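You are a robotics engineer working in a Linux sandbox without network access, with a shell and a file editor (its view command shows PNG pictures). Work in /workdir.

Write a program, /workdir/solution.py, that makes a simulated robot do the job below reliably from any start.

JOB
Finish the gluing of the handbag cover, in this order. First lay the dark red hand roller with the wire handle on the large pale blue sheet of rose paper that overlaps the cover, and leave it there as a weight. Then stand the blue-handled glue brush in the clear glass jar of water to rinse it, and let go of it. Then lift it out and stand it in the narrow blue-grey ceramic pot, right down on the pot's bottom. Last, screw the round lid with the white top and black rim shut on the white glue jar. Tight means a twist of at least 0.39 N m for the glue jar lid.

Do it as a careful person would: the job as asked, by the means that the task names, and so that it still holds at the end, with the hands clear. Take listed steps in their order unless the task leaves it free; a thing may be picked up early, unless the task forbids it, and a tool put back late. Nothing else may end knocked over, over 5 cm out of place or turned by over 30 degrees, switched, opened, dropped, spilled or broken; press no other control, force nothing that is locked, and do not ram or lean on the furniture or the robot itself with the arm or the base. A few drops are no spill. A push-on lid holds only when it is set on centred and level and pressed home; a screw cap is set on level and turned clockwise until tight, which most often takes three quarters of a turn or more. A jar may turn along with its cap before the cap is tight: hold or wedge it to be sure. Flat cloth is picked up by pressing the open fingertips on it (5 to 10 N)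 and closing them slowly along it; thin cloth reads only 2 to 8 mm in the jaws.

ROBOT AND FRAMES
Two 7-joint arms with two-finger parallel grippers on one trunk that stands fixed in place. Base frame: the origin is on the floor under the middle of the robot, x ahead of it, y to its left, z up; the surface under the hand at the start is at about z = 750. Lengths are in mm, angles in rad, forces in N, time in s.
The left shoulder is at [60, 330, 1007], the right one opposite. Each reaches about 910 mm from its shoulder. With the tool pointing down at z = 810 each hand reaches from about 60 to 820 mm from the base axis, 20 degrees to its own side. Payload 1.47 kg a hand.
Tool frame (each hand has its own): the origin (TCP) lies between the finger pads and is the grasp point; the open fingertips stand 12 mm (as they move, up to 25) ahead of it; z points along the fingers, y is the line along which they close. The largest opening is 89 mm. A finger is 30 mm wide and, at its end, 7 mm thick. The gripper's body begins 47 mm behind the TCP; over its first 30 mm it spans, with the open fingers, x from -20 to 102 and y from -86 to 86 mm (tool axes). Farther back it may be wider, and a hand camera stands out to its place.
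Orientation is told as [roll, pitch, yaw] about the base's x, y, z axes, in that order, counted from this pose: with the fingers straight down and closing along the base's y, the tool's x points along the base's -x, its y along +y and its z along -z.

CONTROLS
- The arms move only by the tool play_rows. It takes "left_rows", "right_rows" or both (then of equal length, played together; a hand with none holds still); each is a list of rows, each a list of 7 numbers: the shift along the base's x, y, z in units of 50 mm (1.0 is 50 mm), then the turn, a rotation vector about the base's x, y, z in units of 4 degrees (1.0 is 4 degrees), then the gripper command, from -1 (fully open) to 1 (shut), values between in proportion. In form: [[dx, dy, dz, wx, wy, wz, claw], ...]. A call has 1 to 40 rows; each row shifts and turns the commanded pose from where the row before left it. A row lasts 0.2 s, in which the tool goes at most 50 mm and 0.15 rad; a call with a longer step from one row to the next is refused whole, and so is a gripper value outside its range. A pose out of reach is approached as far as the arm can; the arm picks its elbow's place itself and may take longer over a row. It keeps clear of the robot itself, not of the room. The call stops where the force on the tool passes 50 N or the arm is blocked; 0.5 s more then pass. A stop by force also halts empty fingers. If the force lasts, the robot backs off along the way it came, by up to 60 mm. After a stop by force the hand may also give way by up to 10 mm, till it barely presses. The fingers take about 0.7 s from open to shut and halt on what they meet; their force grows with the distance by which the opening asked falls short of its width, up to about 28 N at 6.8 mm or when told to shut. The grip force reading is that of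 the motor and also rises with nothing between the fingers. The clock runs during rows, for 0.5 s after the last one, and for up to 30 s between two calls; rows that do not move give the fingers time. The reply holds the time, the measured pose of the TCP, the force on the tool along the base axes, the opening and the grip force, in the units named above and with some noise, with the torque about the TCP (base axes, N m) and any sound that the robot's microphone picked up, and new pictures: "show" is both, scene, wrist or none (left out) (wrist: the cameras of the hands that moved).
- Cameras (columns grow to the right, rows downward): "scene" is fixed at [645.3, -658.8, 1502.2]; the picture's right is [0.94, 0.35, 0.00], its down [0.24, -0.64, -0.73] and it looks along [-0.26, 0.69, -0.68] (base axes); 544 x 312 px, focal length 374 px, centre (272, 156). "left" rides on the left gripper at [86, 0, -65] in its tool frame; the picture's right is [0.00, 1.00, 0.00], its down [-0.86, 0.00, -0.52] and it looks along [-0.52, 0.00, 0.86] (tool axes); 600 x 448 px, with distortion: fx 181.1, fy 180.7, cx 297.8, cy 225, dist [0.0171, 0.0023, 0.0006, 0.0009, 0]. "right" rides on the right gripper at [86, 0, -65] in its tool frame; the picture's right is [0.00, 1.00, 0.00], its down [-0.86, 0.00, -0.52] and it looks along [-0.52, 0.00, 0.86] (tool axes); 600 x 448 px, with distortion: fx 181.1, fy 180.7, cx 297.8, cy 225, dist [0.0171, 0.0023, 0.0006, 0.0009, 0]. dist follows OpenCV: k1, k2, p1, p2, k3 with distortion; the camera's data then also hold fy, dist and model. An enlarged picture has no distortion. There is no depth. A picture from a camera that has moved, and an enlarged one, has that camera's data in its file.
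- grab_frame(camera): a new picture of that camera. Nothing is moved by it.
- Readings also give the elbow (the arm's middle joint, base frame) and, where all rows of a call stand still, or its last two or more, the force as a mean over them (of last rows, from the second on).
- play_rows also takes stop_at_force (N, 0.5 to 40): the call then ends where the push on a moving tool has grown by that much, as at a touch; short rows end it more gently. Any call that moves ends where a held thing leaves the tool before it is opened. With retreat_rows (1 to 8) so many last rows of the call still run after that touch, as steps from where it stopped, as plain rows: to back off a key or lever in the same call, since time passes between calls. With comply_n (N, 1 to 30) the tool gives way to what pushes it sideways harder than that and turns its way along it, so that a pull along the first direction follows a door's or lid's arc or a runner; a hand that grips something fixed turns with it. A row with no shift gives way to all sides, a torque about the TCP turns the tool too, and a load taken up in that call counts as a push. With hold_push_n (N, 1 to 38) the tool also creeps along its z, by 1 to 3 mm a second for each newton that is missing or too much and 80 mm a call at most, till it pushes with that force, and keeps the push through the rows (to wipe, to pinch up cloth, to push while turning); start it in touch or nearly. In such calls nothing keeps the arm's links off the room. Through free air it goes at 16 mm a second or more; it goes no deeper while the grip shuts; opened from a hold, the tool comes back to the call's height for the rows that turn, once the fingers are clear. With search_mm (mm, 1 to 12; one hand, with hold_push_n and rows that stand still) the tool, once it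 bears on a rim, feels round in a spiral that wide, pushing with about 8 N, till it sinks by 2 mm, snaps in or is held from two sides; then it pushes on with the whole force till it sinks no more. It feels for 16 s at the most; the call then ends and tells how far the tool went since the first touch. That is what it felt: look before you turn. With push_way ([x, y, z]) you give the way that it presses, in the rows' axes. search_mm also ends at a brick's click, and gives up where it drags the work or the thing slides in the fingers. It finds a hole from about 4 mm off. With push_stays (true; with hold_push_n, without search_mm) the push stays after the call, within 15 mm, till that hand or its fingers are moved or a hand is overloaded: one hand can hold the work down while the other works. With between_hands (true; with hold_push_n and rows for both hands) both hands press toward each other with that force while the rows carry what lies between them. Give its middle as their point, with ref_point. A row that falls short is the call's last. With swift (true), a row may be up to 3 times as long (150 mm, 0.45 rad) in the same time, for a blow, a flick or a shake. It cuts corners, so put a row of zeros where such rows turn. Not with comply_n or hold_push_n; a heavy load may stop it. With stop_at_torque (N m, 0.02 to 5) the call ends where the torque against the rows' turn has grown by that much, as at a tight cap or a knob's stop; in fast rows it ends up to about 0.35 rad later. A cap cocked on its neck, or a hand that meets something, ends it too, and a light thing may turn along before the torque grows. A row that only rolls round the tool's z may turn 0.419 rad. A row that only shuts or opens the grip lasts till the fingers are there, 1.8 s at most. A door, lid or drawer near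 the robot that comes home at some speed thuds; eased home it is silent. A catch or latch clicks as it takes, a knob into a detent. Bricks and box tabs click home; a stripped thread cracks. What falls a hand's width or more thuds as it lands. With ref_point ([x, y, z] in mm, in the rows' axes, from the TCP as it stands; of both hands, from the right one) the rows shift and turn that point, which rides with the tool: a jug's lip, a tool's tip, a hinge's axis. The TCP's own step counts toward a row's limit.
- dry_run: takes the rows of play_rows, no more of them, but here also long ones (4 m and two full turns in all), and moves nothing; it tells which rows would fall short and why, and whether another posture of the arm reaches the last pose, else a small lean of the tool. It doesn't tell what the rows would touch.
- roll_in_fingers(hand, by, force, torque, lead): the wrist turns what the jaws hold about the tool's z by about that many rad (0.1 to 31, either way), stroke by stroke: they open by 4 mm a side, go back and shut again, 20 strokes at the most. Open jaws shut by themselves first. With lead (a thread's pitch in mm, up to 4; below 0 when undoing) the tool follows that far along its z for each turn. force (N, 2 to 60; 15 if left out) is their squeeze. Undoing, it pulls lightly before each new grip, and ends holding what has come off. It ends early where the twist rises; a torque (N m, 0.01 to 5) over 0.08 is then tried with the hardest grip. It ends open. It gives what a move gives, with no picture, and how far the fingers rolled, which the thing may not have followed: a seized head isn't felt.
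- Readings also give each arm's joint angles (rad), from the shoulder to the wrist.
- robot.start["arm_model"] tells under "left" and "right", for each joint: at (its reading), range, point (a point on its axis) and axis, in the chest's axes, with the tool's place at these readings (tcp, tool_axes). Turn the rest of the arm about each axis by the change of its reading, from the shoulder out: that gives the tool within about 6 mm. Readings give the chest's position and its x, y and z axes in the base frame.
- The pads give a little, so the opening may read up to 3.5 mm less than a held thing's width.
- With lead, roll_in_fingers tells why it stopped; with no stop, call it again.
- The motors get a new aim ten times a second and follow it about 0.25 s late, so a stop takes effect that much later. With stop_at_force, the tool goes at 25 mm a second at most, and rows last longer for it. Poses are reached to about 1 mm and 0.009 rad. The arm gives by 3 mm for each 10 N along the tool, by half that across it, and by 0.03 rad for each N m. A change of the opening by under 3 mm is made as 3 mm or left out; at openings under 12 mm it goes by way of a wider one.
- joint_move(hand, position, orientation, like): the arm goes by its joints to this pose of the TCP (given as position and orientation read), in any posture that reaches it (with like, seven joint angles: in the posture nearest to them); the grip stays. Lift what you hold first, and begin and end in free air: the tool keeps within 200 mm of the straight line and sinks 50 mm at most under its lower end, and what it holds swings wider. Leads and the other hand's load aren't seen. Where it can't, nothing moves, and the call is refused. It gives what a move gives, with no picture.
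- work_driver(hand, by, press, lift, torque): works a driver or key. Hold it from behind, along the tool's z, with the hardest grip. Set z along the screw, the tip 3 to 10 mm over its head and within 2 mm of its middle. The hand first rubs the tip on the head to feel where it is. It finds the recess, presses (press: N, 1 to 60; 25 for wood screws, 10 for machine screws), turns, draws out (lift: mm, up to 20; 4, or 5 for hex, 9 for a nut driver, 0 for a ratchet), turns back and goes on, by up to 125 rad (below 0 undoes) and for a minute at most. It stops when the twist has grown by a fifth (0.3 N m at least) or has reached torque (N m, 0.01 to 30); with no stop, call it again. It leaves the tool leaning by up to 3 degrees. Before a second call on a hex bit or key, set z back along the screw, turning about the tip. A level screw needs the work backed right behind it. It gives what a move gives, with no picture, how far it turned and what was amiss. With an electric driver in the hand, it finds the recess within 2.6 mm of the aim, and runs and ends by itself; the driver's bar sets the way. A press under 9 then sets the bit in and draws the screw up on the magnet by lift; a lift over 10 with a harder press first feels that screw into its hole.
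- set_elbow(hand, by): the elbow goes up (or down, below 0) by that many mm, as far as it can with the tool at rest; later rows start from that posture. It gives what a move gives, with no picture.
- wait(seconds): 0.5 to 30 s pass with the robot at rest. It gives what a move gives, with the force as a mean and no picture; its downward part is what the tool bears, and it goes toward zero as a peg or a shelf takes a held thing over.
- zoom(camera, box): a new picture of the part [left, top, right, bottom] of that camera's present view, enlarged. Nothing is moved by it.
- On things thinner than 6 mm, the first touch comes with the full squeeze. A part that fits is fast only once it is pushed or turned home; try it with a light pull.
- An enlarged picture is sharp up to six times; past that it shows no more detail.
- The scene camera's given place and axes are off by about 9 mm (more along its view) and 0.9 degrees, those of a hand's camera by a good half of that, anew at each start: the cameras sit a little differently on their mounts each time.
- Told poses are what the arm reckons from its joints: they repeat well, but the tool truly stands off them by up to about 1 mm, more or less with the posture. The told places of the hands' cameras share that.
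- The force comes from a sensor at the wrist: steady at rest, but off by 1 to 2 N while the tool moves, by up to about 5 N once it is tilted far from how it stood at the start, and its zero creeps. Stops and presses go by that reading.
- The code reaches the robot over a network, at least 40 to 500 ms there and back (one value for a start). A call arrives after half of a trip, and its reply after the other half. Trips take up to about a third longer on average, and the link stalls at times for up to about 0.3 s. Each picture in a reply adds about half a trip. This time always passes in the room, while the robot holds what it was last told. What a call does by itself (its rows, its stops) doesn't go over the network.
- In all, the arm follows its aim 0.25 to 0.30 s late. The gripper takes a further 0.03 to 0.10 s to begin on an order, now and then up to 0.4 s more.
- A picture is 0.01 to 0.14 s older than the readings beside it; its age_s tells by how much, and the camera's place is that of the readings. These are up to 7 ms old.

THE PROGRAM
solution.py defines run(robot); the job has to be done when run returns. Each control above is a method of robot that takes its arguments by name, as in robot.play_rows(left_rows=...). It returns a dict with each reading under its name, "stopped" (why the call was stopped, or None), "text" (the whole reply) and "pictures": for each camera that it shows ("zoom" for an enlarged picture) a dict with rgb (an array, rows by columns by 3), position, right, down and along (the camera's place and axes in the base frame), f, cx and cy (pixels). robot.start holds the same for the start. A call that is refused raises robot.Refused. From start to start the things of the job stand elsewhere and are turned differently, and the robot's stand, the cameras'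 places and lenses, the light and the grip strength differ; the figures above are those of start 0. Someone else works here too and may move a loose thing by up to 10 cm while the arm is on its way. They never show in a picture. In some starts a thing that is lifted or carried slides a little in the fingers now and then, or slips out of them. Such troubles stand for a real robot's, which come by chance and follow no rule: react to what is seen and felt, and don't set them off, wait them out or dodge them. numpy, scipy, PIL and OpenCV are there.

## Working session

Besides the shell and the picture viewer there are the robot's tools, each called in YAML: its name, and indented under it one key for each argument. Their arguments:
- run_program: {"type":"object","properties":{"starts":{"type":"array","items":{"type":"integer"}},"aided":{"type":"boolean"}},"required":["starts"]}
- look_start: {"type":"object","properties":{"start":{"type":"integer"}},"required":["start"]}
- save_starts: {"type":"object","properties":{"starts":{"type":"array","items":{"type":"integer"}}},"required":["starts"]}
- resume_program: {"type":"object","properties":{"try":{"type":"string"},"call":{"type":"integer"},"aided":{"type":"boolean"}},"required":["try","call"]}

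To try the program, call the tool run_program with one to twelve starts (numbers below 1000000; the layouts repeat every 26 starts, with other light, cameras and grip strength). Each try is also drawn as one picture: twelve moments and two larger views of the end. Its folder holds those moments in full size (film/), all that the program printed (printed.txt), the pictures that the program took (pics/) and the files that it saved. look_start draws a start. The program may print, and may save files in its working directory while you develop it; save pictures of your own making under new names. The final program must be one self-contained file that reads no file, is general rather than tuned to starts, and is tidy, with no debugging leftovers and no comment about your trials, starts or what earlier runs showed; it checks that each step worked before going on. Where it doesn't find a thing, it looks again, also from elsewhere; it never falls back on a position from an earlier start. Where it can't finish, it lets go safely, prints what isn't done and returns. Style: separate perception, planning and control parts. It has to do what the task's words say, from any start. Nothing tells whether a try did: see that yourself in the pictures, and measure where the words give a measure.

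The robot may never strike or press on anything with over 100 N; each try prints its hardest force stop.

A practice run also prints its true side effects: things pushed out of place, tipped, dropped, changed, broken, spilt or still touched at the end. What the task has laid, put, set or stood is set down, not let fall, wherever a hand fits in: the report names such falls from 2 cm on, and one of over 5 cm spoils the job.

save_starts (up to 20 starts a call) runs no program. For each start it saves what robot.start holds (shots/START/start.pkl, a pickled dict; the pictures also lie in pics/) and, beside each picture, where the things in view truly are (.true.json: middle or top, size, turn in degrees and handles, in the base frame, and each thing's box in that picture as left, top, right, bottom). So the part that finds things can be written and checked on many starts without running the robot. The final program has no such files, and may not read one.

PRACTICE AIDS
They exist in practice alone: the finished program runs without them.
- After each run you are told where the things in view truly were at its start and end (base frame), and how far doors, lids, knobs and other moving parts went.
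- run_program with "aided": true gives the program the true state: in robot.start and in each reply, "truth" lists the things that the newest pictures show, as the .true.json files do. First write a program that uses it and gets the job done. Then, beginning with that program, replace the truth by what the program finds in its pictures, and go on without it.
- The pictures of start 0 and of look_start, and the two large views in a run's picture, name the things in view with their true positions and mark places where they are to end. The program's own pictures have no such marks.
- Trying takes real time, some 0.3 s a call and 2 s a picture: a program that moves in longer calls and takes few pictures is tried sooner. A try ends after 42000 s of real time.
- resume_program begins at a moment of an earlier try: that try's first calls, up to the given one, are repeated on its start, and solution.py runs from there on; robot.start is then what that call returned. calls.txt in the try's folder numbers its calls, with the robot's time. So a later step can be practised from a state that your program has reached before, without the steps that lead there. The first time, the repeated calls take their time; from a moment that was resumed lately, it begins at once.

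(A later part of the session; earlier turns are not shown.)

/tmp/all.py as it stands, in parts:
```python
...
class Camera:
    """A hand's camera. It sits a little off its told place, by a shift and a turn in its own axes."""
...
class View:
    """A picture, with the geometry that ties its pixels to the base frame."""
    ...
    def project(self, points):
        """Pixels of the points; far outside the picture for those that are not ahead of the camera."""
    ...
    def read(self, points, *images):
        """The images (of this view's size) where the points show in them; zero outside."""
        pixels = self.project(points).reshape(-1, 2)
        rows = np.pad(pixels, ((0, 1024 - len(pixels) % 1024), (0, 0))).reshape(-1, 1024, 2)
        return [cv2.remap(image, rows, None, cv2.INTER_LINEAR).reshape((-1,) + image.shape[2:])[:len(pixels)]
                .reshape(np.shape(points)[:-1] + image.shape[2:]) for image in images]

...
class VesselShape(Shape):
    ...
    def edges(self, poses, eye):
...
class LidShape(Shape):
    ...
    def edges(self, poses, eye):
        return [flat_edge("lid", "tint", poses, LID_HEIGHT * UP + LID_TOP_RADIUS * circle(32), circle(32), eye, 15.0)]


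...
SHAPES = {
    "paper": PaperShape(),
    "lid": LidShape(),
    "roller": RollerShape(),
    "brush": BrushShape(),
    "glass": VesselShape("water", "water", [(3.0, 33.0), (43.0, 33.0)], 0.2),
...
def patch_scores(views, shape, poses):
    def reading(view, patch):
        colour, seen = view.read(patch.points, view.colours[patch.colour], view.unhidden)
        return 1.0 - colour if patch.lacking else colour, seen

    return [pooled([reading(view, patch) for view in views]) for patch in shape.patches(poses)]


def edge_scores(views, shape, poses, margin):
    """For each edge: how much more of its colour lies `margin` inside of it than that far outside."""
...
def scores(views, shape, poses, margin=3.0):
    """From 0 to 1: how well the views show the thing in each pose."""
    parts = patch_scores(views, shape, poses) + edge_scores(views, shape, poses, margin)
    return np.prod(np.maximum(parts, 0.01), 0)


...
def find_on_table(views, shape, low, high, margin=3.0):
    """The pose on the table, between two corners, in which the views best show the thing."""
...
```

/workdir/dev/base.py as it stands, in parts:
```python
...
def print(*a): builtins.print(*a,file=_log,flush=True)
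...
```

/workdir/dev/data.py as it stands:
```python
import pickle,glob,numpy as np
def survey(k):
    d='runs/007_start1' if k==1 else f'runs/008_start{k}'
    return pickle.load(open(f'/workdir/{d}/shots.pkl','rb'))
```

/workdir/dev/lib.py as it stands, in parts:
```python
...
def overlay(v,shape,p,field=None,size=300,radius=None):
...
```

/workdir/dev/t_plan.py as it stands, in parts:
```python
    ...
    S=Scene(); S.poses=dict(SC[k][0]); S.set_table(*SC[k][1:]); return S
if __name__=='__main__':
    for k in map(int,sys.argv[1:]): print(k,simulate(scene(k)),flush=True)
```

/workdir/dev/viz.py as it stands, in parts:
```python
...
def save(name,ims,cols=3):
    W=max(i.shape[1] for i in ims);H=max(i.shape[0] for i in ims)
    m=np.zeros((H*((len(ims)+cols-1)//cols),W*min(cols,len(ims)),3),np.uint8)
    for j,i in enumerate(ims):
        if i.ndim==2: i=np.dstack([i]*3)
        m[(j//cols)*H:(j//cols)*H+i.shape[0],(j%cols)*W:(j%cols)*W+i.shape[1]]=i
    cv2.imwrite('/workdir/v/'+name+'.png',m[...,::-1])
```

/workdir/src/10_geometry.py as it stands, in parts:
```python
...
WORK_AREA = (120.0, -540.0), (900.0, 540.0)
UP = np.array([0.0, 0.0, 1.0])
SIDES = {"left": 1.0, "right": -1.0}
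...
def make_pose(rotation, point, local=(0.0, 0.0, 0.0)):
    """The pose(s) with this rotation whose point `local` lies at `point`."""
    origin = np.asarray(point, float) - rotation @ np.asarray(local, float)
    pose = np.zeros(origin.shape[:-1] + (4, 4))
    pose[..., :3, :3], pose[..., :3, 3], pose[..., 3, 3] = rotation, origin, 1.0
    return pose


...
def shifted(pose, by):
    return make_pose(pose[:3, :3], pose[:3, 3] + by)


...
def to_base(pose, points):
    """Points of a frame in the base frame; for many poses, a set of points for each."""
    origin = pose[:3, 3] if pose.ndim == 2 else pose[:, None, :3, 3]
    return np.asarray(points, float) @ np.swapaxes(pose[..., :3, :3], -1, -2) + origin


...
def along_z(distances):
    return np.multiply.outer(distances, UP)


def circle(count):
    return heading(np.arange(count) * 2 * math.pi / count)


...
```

run_program:
  starts: [0]
  aided: true

```text
start 0: the program ran to its end; ended at 822 s after 477 calls; force stops 0; side effects: none; picture: runs/009_start0/film.png
truly, at the start (base frame, mm): brayer middle [547.0, -90.0, 753.0], turned -78.0 degrees; rose paper middle [568.0, 147.0, 751.0], its own corners [[452.0, 203.0, 750.0], [477.0, 57.0, 750.0], [684.0, 92.0, 750.0], [659.0, 238.0, 751.0]], 100% lying open; glue brush middle [270.0, -97.0, 757.0], turned 0.0 degrees; rinse jar top [269.0, 191.0, 755.0], turned -121.0 degrees; brush pot top [287.0, -335.0, 755.0], turned -2.0 degrees; glue jar middle [394.0, -85.0, 787.0], turned -64.0 degrees; rinsing jar middle [269.0, 191.0, 797.0], turned -121.0 degrees; brush pot middle [287.0, -335.0, 792.0], turned -2.0 degrees; bone folder middle [485.0, -284.0, 753.0], turned -76.0 degrees; ink dauber middle [580.0, -240.0,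 783.0], turned -90.0 degrees; handbag cover middle [591.0, 175.0, 750.0], turned -80.0 degrees; brayer roller middle [597.0, -79.0, 761.0], turned to 0.0 degrees (shut 0.0, open 360.0); rubber stamp middle [590.0, -325.0, 763.0], turned -78.0 degrees; handbag cover spine middle [580.0, 238.0, 751.0], turned to -0.4 degrees (shut 90.0, open 0.0); eraser middle [545.0, -405.0, 756.0], turned -20.0 degrees; handbag cover back panel middle [569.0, 297.0, 757.0], turned to -7.8 degrees (shut 90.0, open 0.0)
truly, at the end (base frame, mm): brayer middle [553.0, 144.0, 754.0], turned -80.0 degrees; rose paper middle [568.0, 147.0, 751.0], its own corners [[452.0, 203.0, 750.0], [477.0, 57.0, 750.0], [684.0, 92.0, 750.0], [659.0, 238.0, 751.0]], 100% lying open; glue brush middle [282.0, -351.0, 841.0], turned -17.0 degrees; rinse jar top [269.0, 191.0, 755.0], turned -121.0 degrees; brush pot top [287.0, -335.0, 755.0], turned -2.0 degrees; glue jar middle [390.0, -71.0, 787.0], turned -89.0 degrees; brush pot middle [287.0, -335.0, 792.0], turned -2.0 degrees; card tag middle [515.0, -485.0, 750.0], turned -84.0 degrees; card tag middle [520.0, -565.0, 750.0], turned -94.0 degrees
truly, parts that move: brayer roller turns from 0 (shut) to 360 (open) degrees: 0 at the start, -7.5 to 0 on the way, -7.3 at the end; handbag cover spine turns from 90 (shut) to 0 (open) degrees: -0.4 at the start, -0.4 to -0.4 on the way, -0.4 at the end; handbag cover back panel turns from 90 (shut) to 0 (open) degrees: -7.8 at the start, -7.8 to -7.8 on the way, -7.8 at the end; handbag cover top strip turns from 90 (shut) to 0 (open) degrees: 97.9 at the start, 97.9 to 97.9 on the way, 97.9 at the end; handbag cover flap turns from 90 (shut) to 0 (open) degrees: 90.3 at the start, 90.3 to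 90.3 on the way, 90.3 at the end; green card leaf turns from 180 (shut) to 0 (open) degrees: 158 at the start, 158 to 158 on the way, 158 at the end
Setback: the jar is not to be seen.
Setback: the jar is not to be seen.
Setback: the jar is not to be seen.
Setback: the jar is not to be seen.
Setback: the jar is not to be seen.
Setback: the jar is not to be seen.
Not done: check that everything is still in place.
```

```bash
cd /workdir; cat runs/009_start0/log.txt | cut -c1-230 | head -70; tail -1 runs/009_start0/log.txt
```

```text
38 survey v 0 papererr[ 0.  -0.2 -1. ] glasserr[0.6 0.1 0.5] poterr[ 0.1 -0.2  0.5] jarerr[-0.1  0.1  0. ] rollererr[-1.   0.7  0. ] brusherr[-0.1 -1.3  0.3] liderr[-0.8  1.2  0.2] 
38 TAKE roller left [555.8 -84.8 779.7] az9/20.0 cost 1.1 call 16 (1s)
51  review roller v [6] moved 0.8 sc0.71 err[-0.2  0.5  0. ] 
52  review roller v [7] moved 0.4 sc0.83 err[0.  0.8 0. ] 
56  feel True off [ 0.5 -0.6 -2.8] F [-0.1  0.5  0.2]
60  grasp roller gap 11.2 F [-0.5  0.7  1.5] 28.0
60 CARRY roller [561.9 145.8 781.7] az10/20.3 top 842 cost 0.5 call 25
64  held roller v [8] sc0.01 shift [0. 0. 0.] turn [0. 0. 0.] err[-1.6  0.6 -0.3] > err[-1.6  0.6 -0.3]
64  review paper v [8] moved 0.5 sc0.48 err[ 0.1  0.3 -1. ] 
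69  feel True off [ 0.1 -0.2 -4.8] F [0.  0.1 0.4]
73  review roller v [9] moved 2.2 sc0.58 err[ 0.9  0.1 -0.7] 
76 TAKE brush right [ 268.9 -153.7  776. ] az0/0.0 cost 2.6 call 34 (9s)
93  review brush v [10] moved None sc0.15 err[-0.1 -1.3  0.3] [ 268.9 -153.7  759.7] az89/87.5
93  review brush v [12] moved 6.3 sc0.35 err[ 0.3 -7.3  0.3] [ 270.4 -159.8  759.7] az90/87.5
94  review brush v [13] moved None sc0.07 err[ 0.3 -7.3  0.3] [ 270.4 -159.8  759.7] az90/87.5
94  review brush v [15] moved 0.4 sc0.36 err[ 0.1 -7.   0.3] [ 270.6 -159.5  759.7] az91/87.5
98  feel True off [-0.7 -0.2 -3.3] F [ 0.1  0.2 -0.1]
101  grasp brush gap 8.7 F [ 0.   0.2 -0.3] 27.8
101 CARRY brush [286.  197.  897.3] az20/70.3 top 1017 cost 1.6 call 47
110  held brush v [16, 18] sc0.14 shift [0. 0. 0.] turn [0. 0. 0.] err[2.8 0.4 6.9] > err[2.8 0.4 6.9]
110  review glass v [16] moved None sc0.00 err[0.6 0.1 0.5] 
110  review glass v [20] moved 1.3 sc0.54 err[1.7 0.8 0.5] 
117  feel True off [0.2 1.4 3.1] F [-0.7  0.2  0.7]
122  review glass v [21, 23] moved 1.1 sc0.21 err[0.6 1.  0.5] 
122  review brush v [21, 23] moved 23.3 sc0.76 err[ 1.8 -2.2 -1.7] [312.7 205.7 878.4] az-159/30.0
126 TAKE brush right [309.8 204.7 890. ] az19/15.0 cost 1.7 call 62 (3s)
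137  review glass v [24, 26] moved None sc0.15 err[0.6 1.  0.5] 
137  review brush v [24, 26] moved 2.0 sc0.81 err[-0.2 -0.8 -3. ] [311.9 206.3 876.6] az-162/31.0
138  review glass v [27, 29] moved None sc0.13 err[0.6 1.  0.5] 
138  review brush v [27, 29] moved 1.3 sc0.85 err[ 0.6 -0.7 -1.9] [312.6 206.1 877.7] az-162/30.8
141  feel False off [-0.3 -0.2 -1.1] F [-0.3  0.   0.1]
143  grasp brush gap 10.1 F [-0.1  0.   0.1] 27.5
146 CARRY brush [ 286.5 -338.6  905.4] az-100/39.3 top 1038 cost 1.0 call 75
152  held brush v [30, 32] sc0.14 shift [0. 0. 0.] turn [0. 0. 0.] err[-0.6 -1.7 -1.4] > err[-0.6 -1.7 -1.4]
152  review pot v [30] moved 0.6 sc0.59 err[-0.5 -0.1  0.5] 
160  feel True off [ 0.3  0.4 -4.2] F [-0.3  0.4 -0.2]
164  review pot v [33, 35] moved 1.7 sc0.57 err[-0.6 -1.9  0.5] 
164  review brush v [33, 35] moved 20.0 sc0.63 err[ 0.6 -5.4 -5.3] [ 278.2 -363.3  890.6] az57/8.4
168 TAKE jar left [393.9 -74.  784.1] az-90/65.0 cost 0.5 call 88 (0s)
180  review jar v [36] moved 1.9 sc1.00 err[-0.1 -1.8  0. ] 
181  review jar v [37] moved 0.2 sc0.99 err[-0.3 -1.7  0. ] 
184  feel False off [ 0.2 -0.5 -0.4] F [ 0.4 -0.7 -0.1]
186  grasp jar gap 64.4 F [ 0.1 -0.5  0.8] 27.4
186  review jar v [38] moved 0.7 sc1.00 err[ 0.  -1.7  0. ] 
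186 TAKE lid right [ 659.3 -162.5  775.9] az72/22.0 cost 2.4 call 97 (2s)
194  review lid v [39] moved 1.3 sc1.00 err[0.  0.2 0.2] 
195  review lid v [40] moved 1.1 sc0.99 err[-0.3 -0.8  0.2] 
199  feel True off [-0.9 -0.2 -3.5] F [ 0.4 -0.3  1.1]
202  grasp lid gap 61.6 F [ 0.1 -0.3  0.2] 27.5
202 CARRY lid [393.  -86.5 863.5] az115/21.7 top 898 cost 1.7 call 106
206  held lid v [41] sc0.24 shift [0. 0. 0.] turn [0. 0. 0.] err[ 0.1  0.5 -0.1] > err[ 0.1  0.5 -0.1]
210  feel True off [0.2 0.3 3.1] F [ 0.  -0.5  0.4]
214 STOP 112 stopped in row 3 (right hand): it sank and bears again, or is held from two sides; the commanded pose is now the measured one
214  search [393.1 -86.2 824.1] > [393.4 -84.1 817. ]
220  stroke 50 z842.7 gap61.2 F[ 0.6 -0.5  3.3] slack -0.030 50:0.06
232  stroke 100 z840.2 gap60.8 F[-1.6 -1.7  7.5] slack -0.030 100:0.03
244  stroke 149 z837.3 gap61.2 F[ 0.5 -0.5  4.8] slack -0.050 149:0.04
256  stroke 199 z834.5 gap61.2 F[-0.7 -1.5  6.9] slack -0.030 199:0.06
314  stroke 249 z831.8 gap61.2 F[-2.6 -0.8  7.5] slack -0.021 200:-0.06 201:-0.33 202:-0.26 204:-0.23 205:-0.15 206:-0.11 216:-0.07 217:-0.09 218:-0.07 220:-0.08 221:-0.06 222:-0.07 223:-0.06 224:-0.07 225:-0.09 226:-0.06 228:-0.0
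371  stroke 266 z831.2 gap60.8 F[ 0.  -0.6  0.8] slack -0.036 249:-0.06 250:-0.25 251:-0.08 251:-0.15 252:-0.10 252:-0.11 253:-0.08 254:-0.10 254:-0.07 255:-0.05 256:-0.06 256:-0.10 257:-0.08 258:-0.06 259:-0.21 260:-0.06 260:-0.0
428  stroke 292 z832.1 gap61.6 F[ 0.  -0.9  0.6] slack -0.028 267:-0.24 268:-0.22 270:-0.26 271:-0.30 273:-0.25 275:-0.31 277:-0.31 278:-0.32 280:-0.30 282:-0.24 283:-0.06 284:-0.13 285:0.01 285:-0.02 286:0.03 286:0.01 287:-0.06 2
440  stroke 295 z835.2 gap61.6 F[-0.9 -0.8  5.9] slack -0.315 293:0.10 294:0.25 295:0.68
483 survey v 42 papererr[-0.3  0.  -1. ] glasserr[0.6 0.5 0.5] poterr[-0.3 -0.9  0.5] rollererr[-1.   0.7 -1. ] brusherr[-1.2 -0.1 -1.2] liderr[ 505.3 -355.7  -63.8] MISSING
483 SETBACK the jar is not to be seen call 325
517 survey v 48 papererr[ 0.2  0.3 -1. ] glasserr[-0.   1.4  0.5] poterr[-1.9 -1.3  0.5] rollererr[-0.6  1.  -1. ] brusherr[-3.5  0.  -3.3] liderr[ 508.3 -479.6  -63.8] MISSING
549 survey v 54 papererr[-0.2  0.8 -1. ] glasserr[-1.2  1.2  0.5] poterr[-1.3 -1.6  0.5] rollererr[-0.9  1.7 -1. ] brusherr[-2.6 -0.2 -2.8] liderr[ 506.4 -476.8  -63.8] MISSING
549 SETBACK the jar is not to be seen call 355
584 survey v 60 papererr[-0.4  0.2 -1. ] glasserr[1.  0.3 0.5] poterr[-0.2 -0.8  0.5] jarerr[340.8 405.    0. ] rollererr[-1.   0.7 -1. ] brusherr[-1.  -1.1 -1.7] liderr[ 505.8 -478.1  -63.8] 
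614 survey v 66 papererr[ 0.1  0.2 -1. ] glasserr[-0.2  1.4  0.5] poterr[-1.7 -1.3  0.5] rollererr[-0.7  0.9 -1. ] brusherr[-3.5  0.1 -2.7] liderr[ 504.9 -479.2  -63.8] MISSING
614 SETBACK the jar is not to be seen call 385
822 END calls 477 views 108 real 1467s
```

View /workdir/runs/009_start0/film.png

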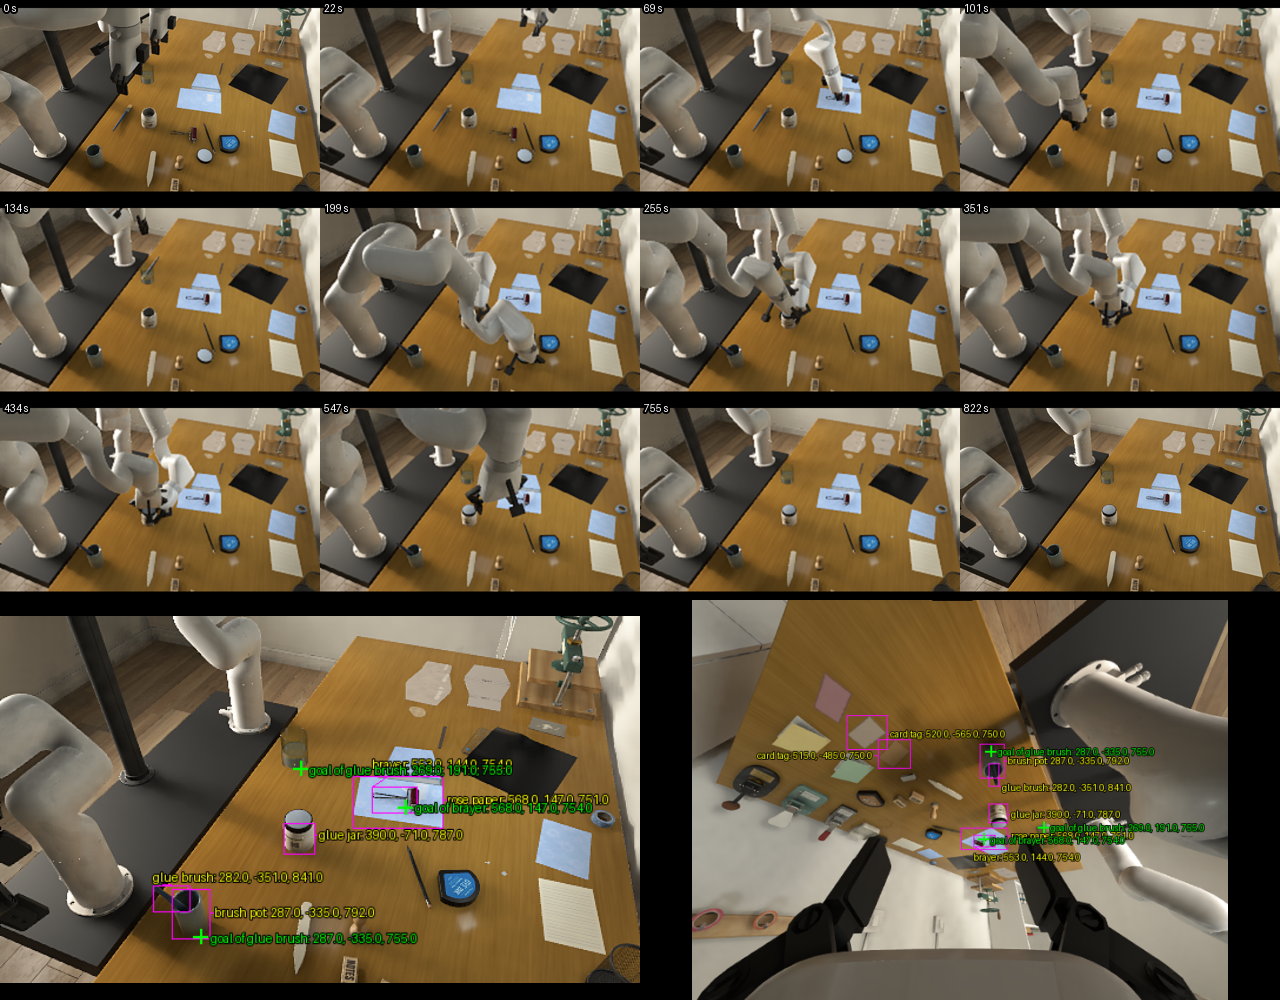

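```bash
cd /workdir/dev; cat > rv.py <<'EOF'
from lib import *
def load(run):
    d=sorted(glob.glob(f'/workdir/runs/{run}'))[-1]; R=pickle.load(open(d+'/views.pkl','rb')); C={s:Camera() for s in SIDES}; V=[]
    for s in C: C[s].offset=[r for r in R if r['side']==s][-1 if len(R)<7 else 0]['offset']*0
    for i,r in enumerate(R):
        c=Camera(); later=[x for x in R[max(i,6):] if x['side']==r['side']] or [r]; c.offset=later[0]['offset'].copy(); c.wood=r['wood']
        v=View(r['pic'],c,r['tool'],r['gap']); v.rec=r; V.append(v)
    return V
def held(v,name):
    for s,l in v.rec['loads'].items():
        if l and l[0]==name: return v.rec['stances'][s][0]@l[1]
    return v.rec['poses'].get(name)
def sheet(ims,cols,name):
    h,w=ims[0].shape[:2]; ims=[cv2.resize(i,(w,h)) for i in ims]; ims+= [np.zeros_like(ims[0])]*(-len(ims)%cols)
    save(np.vstack([np.hstack(ims[i:i+cols]) for i in range(0,len(ims),cols)]),name)
def marked(v,*pairs,scale=1.0,label=''):
    im=cv2.resize((v.rgb*(0.65+0.35*v.unhidden[...,None])).astype(np.uint8),None,fx=scale,fy=scale,interpolation=cv2.INTER_AREA)
    for (shape,p),col in zip(pairs,[(255,0,0),(0,255,0),(0,255,255)]):
        for e in shape.edges(p[None],v.eye):
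            for a in v.project(e.points[0]): cv2.circle(im,tuple(np.round(a*scale).astype(int)),1,col,-1)
    cv2.putText(im,str(label),(4,14),0,0.5,(255,255,0),1); return im
if __name__=='__main__':
    V=load(sys.argv[1]); ims=[]
    for a in sys.argv[2:]:
        i,*names=a.split(':'); v=V[int(i)]
        ims.append(cv2.resize(marked(v,*[(SHAPES[n],held(v,n)) for n in names],label=i),(480,360),interpolation=cv2.INTER_AREA))
    sheet(ims,3,'rv')
EOF
cat viz.py | head -20; python rv.py 009_start0 10:brush 13:brush 12:brush 16:brush:glass 18:brush:glass 30:brush:pot 32:brush:pot 41:lid:jar 38:jar
```

```text
import numpy as np, cv2, pickle
def projN(pic,P):
    d=P-np.asarray(pic['position']); z=d@pic['along']; x=d@pic['right']/z; y=d@pic['down']/z
    k=pic.get('dist',[0]*5); r2=x*x+y*y; g=1+k[0]*r2+k[1]*r2*r2
    return (pic['cx']+pic['f']*x*g).astype(np.float32),(pic['cy']+pic.get('fy',pic['f'])*y*g).astype(np.float32)
def plane(pic,c,ex,ey,w,h,s,grid=10):
    u,v=np.meshgrid((np.arange(int(w*s))-w*s/2)/s,(np.arange(int(h*s))-h*s/2)/s)
    P=np.asarray(c,float)+u[...,None]*np.asarray(ex,float)+v[...,None]*np.asarray(ey,float)
    im=cv2.remap(pic['rgb'],*projN(pic,P),cv2.INTER_CUBIC)
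    if grid:
        o=im.copy()
        for k in range(-30,31):
            x=int(w*s/2+k*grid*s); y=int(h*s/2+k*grid*s); col=(255,0,0) if k==0 else (0,255,255) if k%5==0 else (255,255,255)
            cv2.line(o,(x,0),(x,9999),col); cv2.line(o,(0,y),(9999,y),col)
        im=cv2.addWeighted(im,0.7,o,0.3,0)
    return im
def save(name,ims,cols=3):
    W=max(i.shape[1] for i in ims);H=max(i.shape[0] for i in ims)
    m=np.zeros((H*((len(ims)+cols-1)//cols),W*min(cols,len(ims)),3),np.uint8)
    for j,i in enumerate(ims):Traceback (most recent call last):
  File "/workdir/dev/rv.py", line 27, in <module>
    sheet(ims,3,'rv')
    ~~~~~^^^^^^^^^^^^
  File "/workdir/dev/rv.py", line 15, in sheet
    save(np.vstack([np.hstack(ims[i:i+cols]) for i in range(0,len(ims),cols)]),name)
    ~~~~^^^^^^^^^^^^^^^^^^^^^^^^^^^^^^^^^^^^^^^^^^^^^^^^^^^^^^^^^^^^^^^^^^^^^^^^^^^^
  File "/workdir/dev/viz.py", line 18, in save
    W=max(i.shape[1] for i in ims);H=max(i.shape[0] for i in ims)
  File "/workdir/dev/viz.py", line 18, in <genexpr>
    W=max(i.shape[1] for i in ims);H=max(i.shape[0] for i in ims)
          ^^^^^^^
AttributeError: 'str' object has no attribute 'shape'
```

View /workdir/v/rv.png

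```text
The path /workdir/v/rv.png does not exist. Please provide a valid path.
```

```bash
cd /workdir/dev; python - <<'EOF'
s=open('rv.py').read()
a=s.index("    h,w=ims[0]"); b=s.index("def marked")
s=s[:a]+"    save(name,ims,cols)\n"+s[b:]
open('rv.py','w').write(s)
EOF
python rv.py 009_start0 10:brush 13:brush 12:brush 16:brush:glass 18:brush:glass 30:brush:pot 32:brush:pot 41:lid:jar 38:jar
```

```text
(no output)
```

View /workdir/v/rv.png

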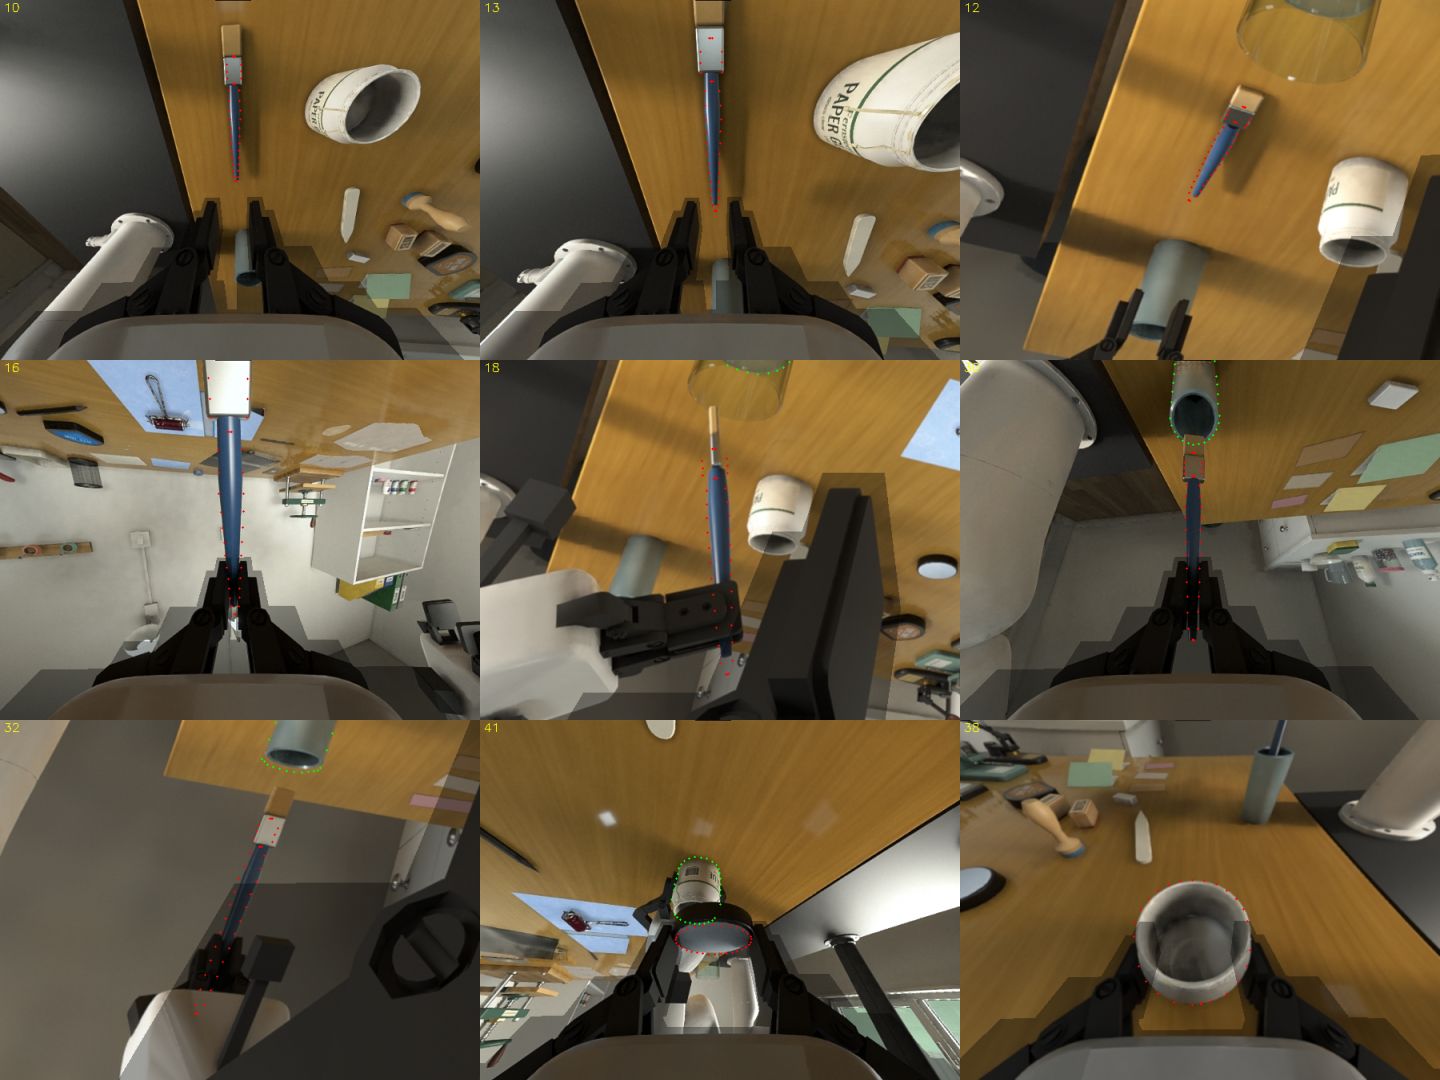

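```bash
cd /workdir/dev; cat > t_c2.py <<'EOF'
from rv import *
V=load('009_start0')
def feats(v):
    v.colours; s=cv2.GaussianBlur(v.rgb.astype(np.float32)+8,(0,0),0.6); r,g,b=np.moveaxis(s/v.camera.wood,-1,0)
    return np.dstack([np.log(b/r),np.log(r*g*b)/3])
np.set_printoptions(precision=2)
for i in (10,13,12,16,18,30,32):
    v=V[i]; p=held(v,'brush'); F=feats(v)
    print(i,v.camera.wood.round(),'handle',v.read(to_base(p,along_z([20.,50,75])),F)[0].round(2).tolist(),'ferrule',v.read(to_base(p,along_z([104.,110])),F)[0].round(2).tolist(),
      'parts',[float(x[0].round(2)) for x in patch_scores([v],SHAPES['brush'],p[None])+edge_scores([v],SHAPES['brush'],p[None],3.0)])
v=V[41]; p=held(v,'lid'); F=feats(v); print(v.read(to_base(p,np.array([[0,0,12.5],[15,0,12.5],[-15,0,12.5],[-31,0,6],[-29.5,0,12.5]])),F)[0].round(2).tolist())
J=make_pose(np.eye(3),[390,-71,750.]); L=shifted(J,64*UP)
sheet([overlay(V[i],SHAPES['jar'],J,radius=35,size=240) for i in range(42,48)]+[overlay(V[i],SHAPES['lid'],L,'lid',radius=35,size=240) for i in range(42,48)],6,'rv')
print([scores(V[42:48],SHAPES['lid'],L[None]),patch_scores(V[42:48],SHAPES['jar'],J[None]),edge_scores(V[42:48],SHAPES['jar'],J[None],3.0)], find_on_table(V[42:48],SHAPES['lid'],*WORK_AREA))
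EOF
python t_c2.py; grep stroke ../runs/009_start0/log.txt | cut -c1-60; grep -n "twist\|torque" -i ../runs/009_start0/calls.txt | head -3; sed -n 112,125p ../runs/009_start0/calls.txt | cut -c1-250
```

```text
10 [121.  91.  43.] handle [[1.6399999856948853, -0.10000000149011612], [1.6399999856948853, -0.20999999344348907], [1.5499999523162842, -0.25999999046325684]] ferrule [[1.0399999618530273, 0.46000000834465027], [1.059999942779541, 0.550000011920929]] parts [1.0, 0.75, 0.7900000214576721, 0.2199999988079071]
13 [126.  94.  44.] handle [[1.6299999952316284, -0.3400000035762787], [1.659999966621399, -0.25], [1.649999976158142, -0.23999999463558197]] ferrule [[1.0700000524520874, 0.5600000023841858], [1.0800000429153442, 0.699999988079071]] parts [1.0, 0.75, 0.6499999761581421, 0.17000000178813934]
12 [168. 125.  60.] handle [[1.659999966621399, -0.03999999910593033], [1.690000057220459, -0.11999999731779099], [1.7000000476837158, -0.2800000011920929]] ferrule [[0.8700000047683716, -0.41999998688697815], [0.8600000143051147, -0.4300000071525574]] parts [1.0, 0.75, 0.7699999809265137, 0.7799999713897705]
16 [139. 108.  57.] handle [[1.600000023841858, -0.4099999964237213], [1.4500000476837158, 0.0], [1.0399999618530273, 0.6399999856948853]] ferrule [[0.9200000166893005, 1.0099999904632568], [0.9100000262260437, 1.0099999904632568]] parts [0.7300000190734863, 0.8600000143051147, 0.6899999976158142, 0.699999988079071]
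18 [168. 125.  59.] handle [[0.7900000214576721, -1.0399999618530273], [1.5800000429153442, -0.3700000047683716], [1.590000033378601, -0.28999999165534973]] ferrule [[1.649999976158142, -0.27000001072883606], [0.949999988079071, 0.1599999964237213]] parts [1.0, 0.9100000262260437, 0.550000011920929, 0.10000000149011612]
30 [119.  92.  45.] handle [[1.2400000095367432, -0.6100000143051147], [1.340000033378601, -0.5199999809265137], [1.3899999856948853, -0.5600000023841858]] ferrule [[0.5, 0.05999999865889549], [0.4699999988079071, 0.05000000074505806]] parts [0.9200000166893005, 0.7900000214576721, 0.8100000023841858, 0.5299999713897705]
32 [156. 118.  60.] handle [[1.1299999952316284, -1.2300000190734863], [1.2999999523162842, -0.6000000238418579], [1.309999942779541, -0.6000000238418579]] ferrule [[0.8199999928474426, 0.4099999964237213], [0.8100000023841858, 0.4000000059604645]] parts [0.0, 0.7300000190734863, 0.3499999940395355, 0.2199999988079071]
[[1.090000033378601, 0.27000001072883606], [1.0700000524520874, 0.5699999928474426], [1.090000033378601, 0.009999999776482582], [0.3499999940395355, -1.5199999809265137], [1.0700000524520874, 0.03999999910593033]]
[array([0.76], dtype=float32), [array([0.], dtype=float32), array([0.98], dtype=float32)], [array([0.82], dtype=float32)]] Finding(pose=array([[   1.  ,    0.  ,    0.  ,  895.75],
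       [   0.  ,    1.  ,    0.  , -425.52],
       [   0.  ,    0.  ,    1.  ,  750.  ],
       [   0.  ,    0.  ,    0.  ,    1.  ]]), score=np.float32(0.4918197))
220  stroke 50 z842.7 gap61.2 F[ 0.6 -0.5  3.3] slack -0.030
232  stroke 100 z840.2 gap60.8 F[-1.6 -1.7  7.5] slack -0.03
244  stroke 149 z837.3 gap61.2 F[ 0.5 -0.5  4.8] slack -0.05
256  stroke 199 z834.5 gap61.2 F[-0.7 -1.5  6.9] slack -0.03
314  stroke 249 z831.8 gap61.2 F[-2.6 -0.8  7.5] slack -0.02
371  stroke 266 z831.2 gap60.8 F[ 0.  -0.6  0.8] slack -0.03
428  stroke 292 z832.1 gap61.6 F[ 0.  -0.9  0.6] slack -0.02
440  stroke 295 z835.2 gap61.6 F[-0.9 -0.8  5.9] slack -0.31
112 213.9 s play_rows
113 215.0 s wait
114 219.0 s play_rows
115 220.1 s wait
116 222.2 s play_rows
117 224.5 s play_rows
118 225.9 s play_rows
119 227.0 s wait
120 231.0 s play_rows
121 232.1 s wait
122 233.9 s play_rows
123 236.1 s play_rows
124 237.8 s play_rows
125 238.8 s wait
```

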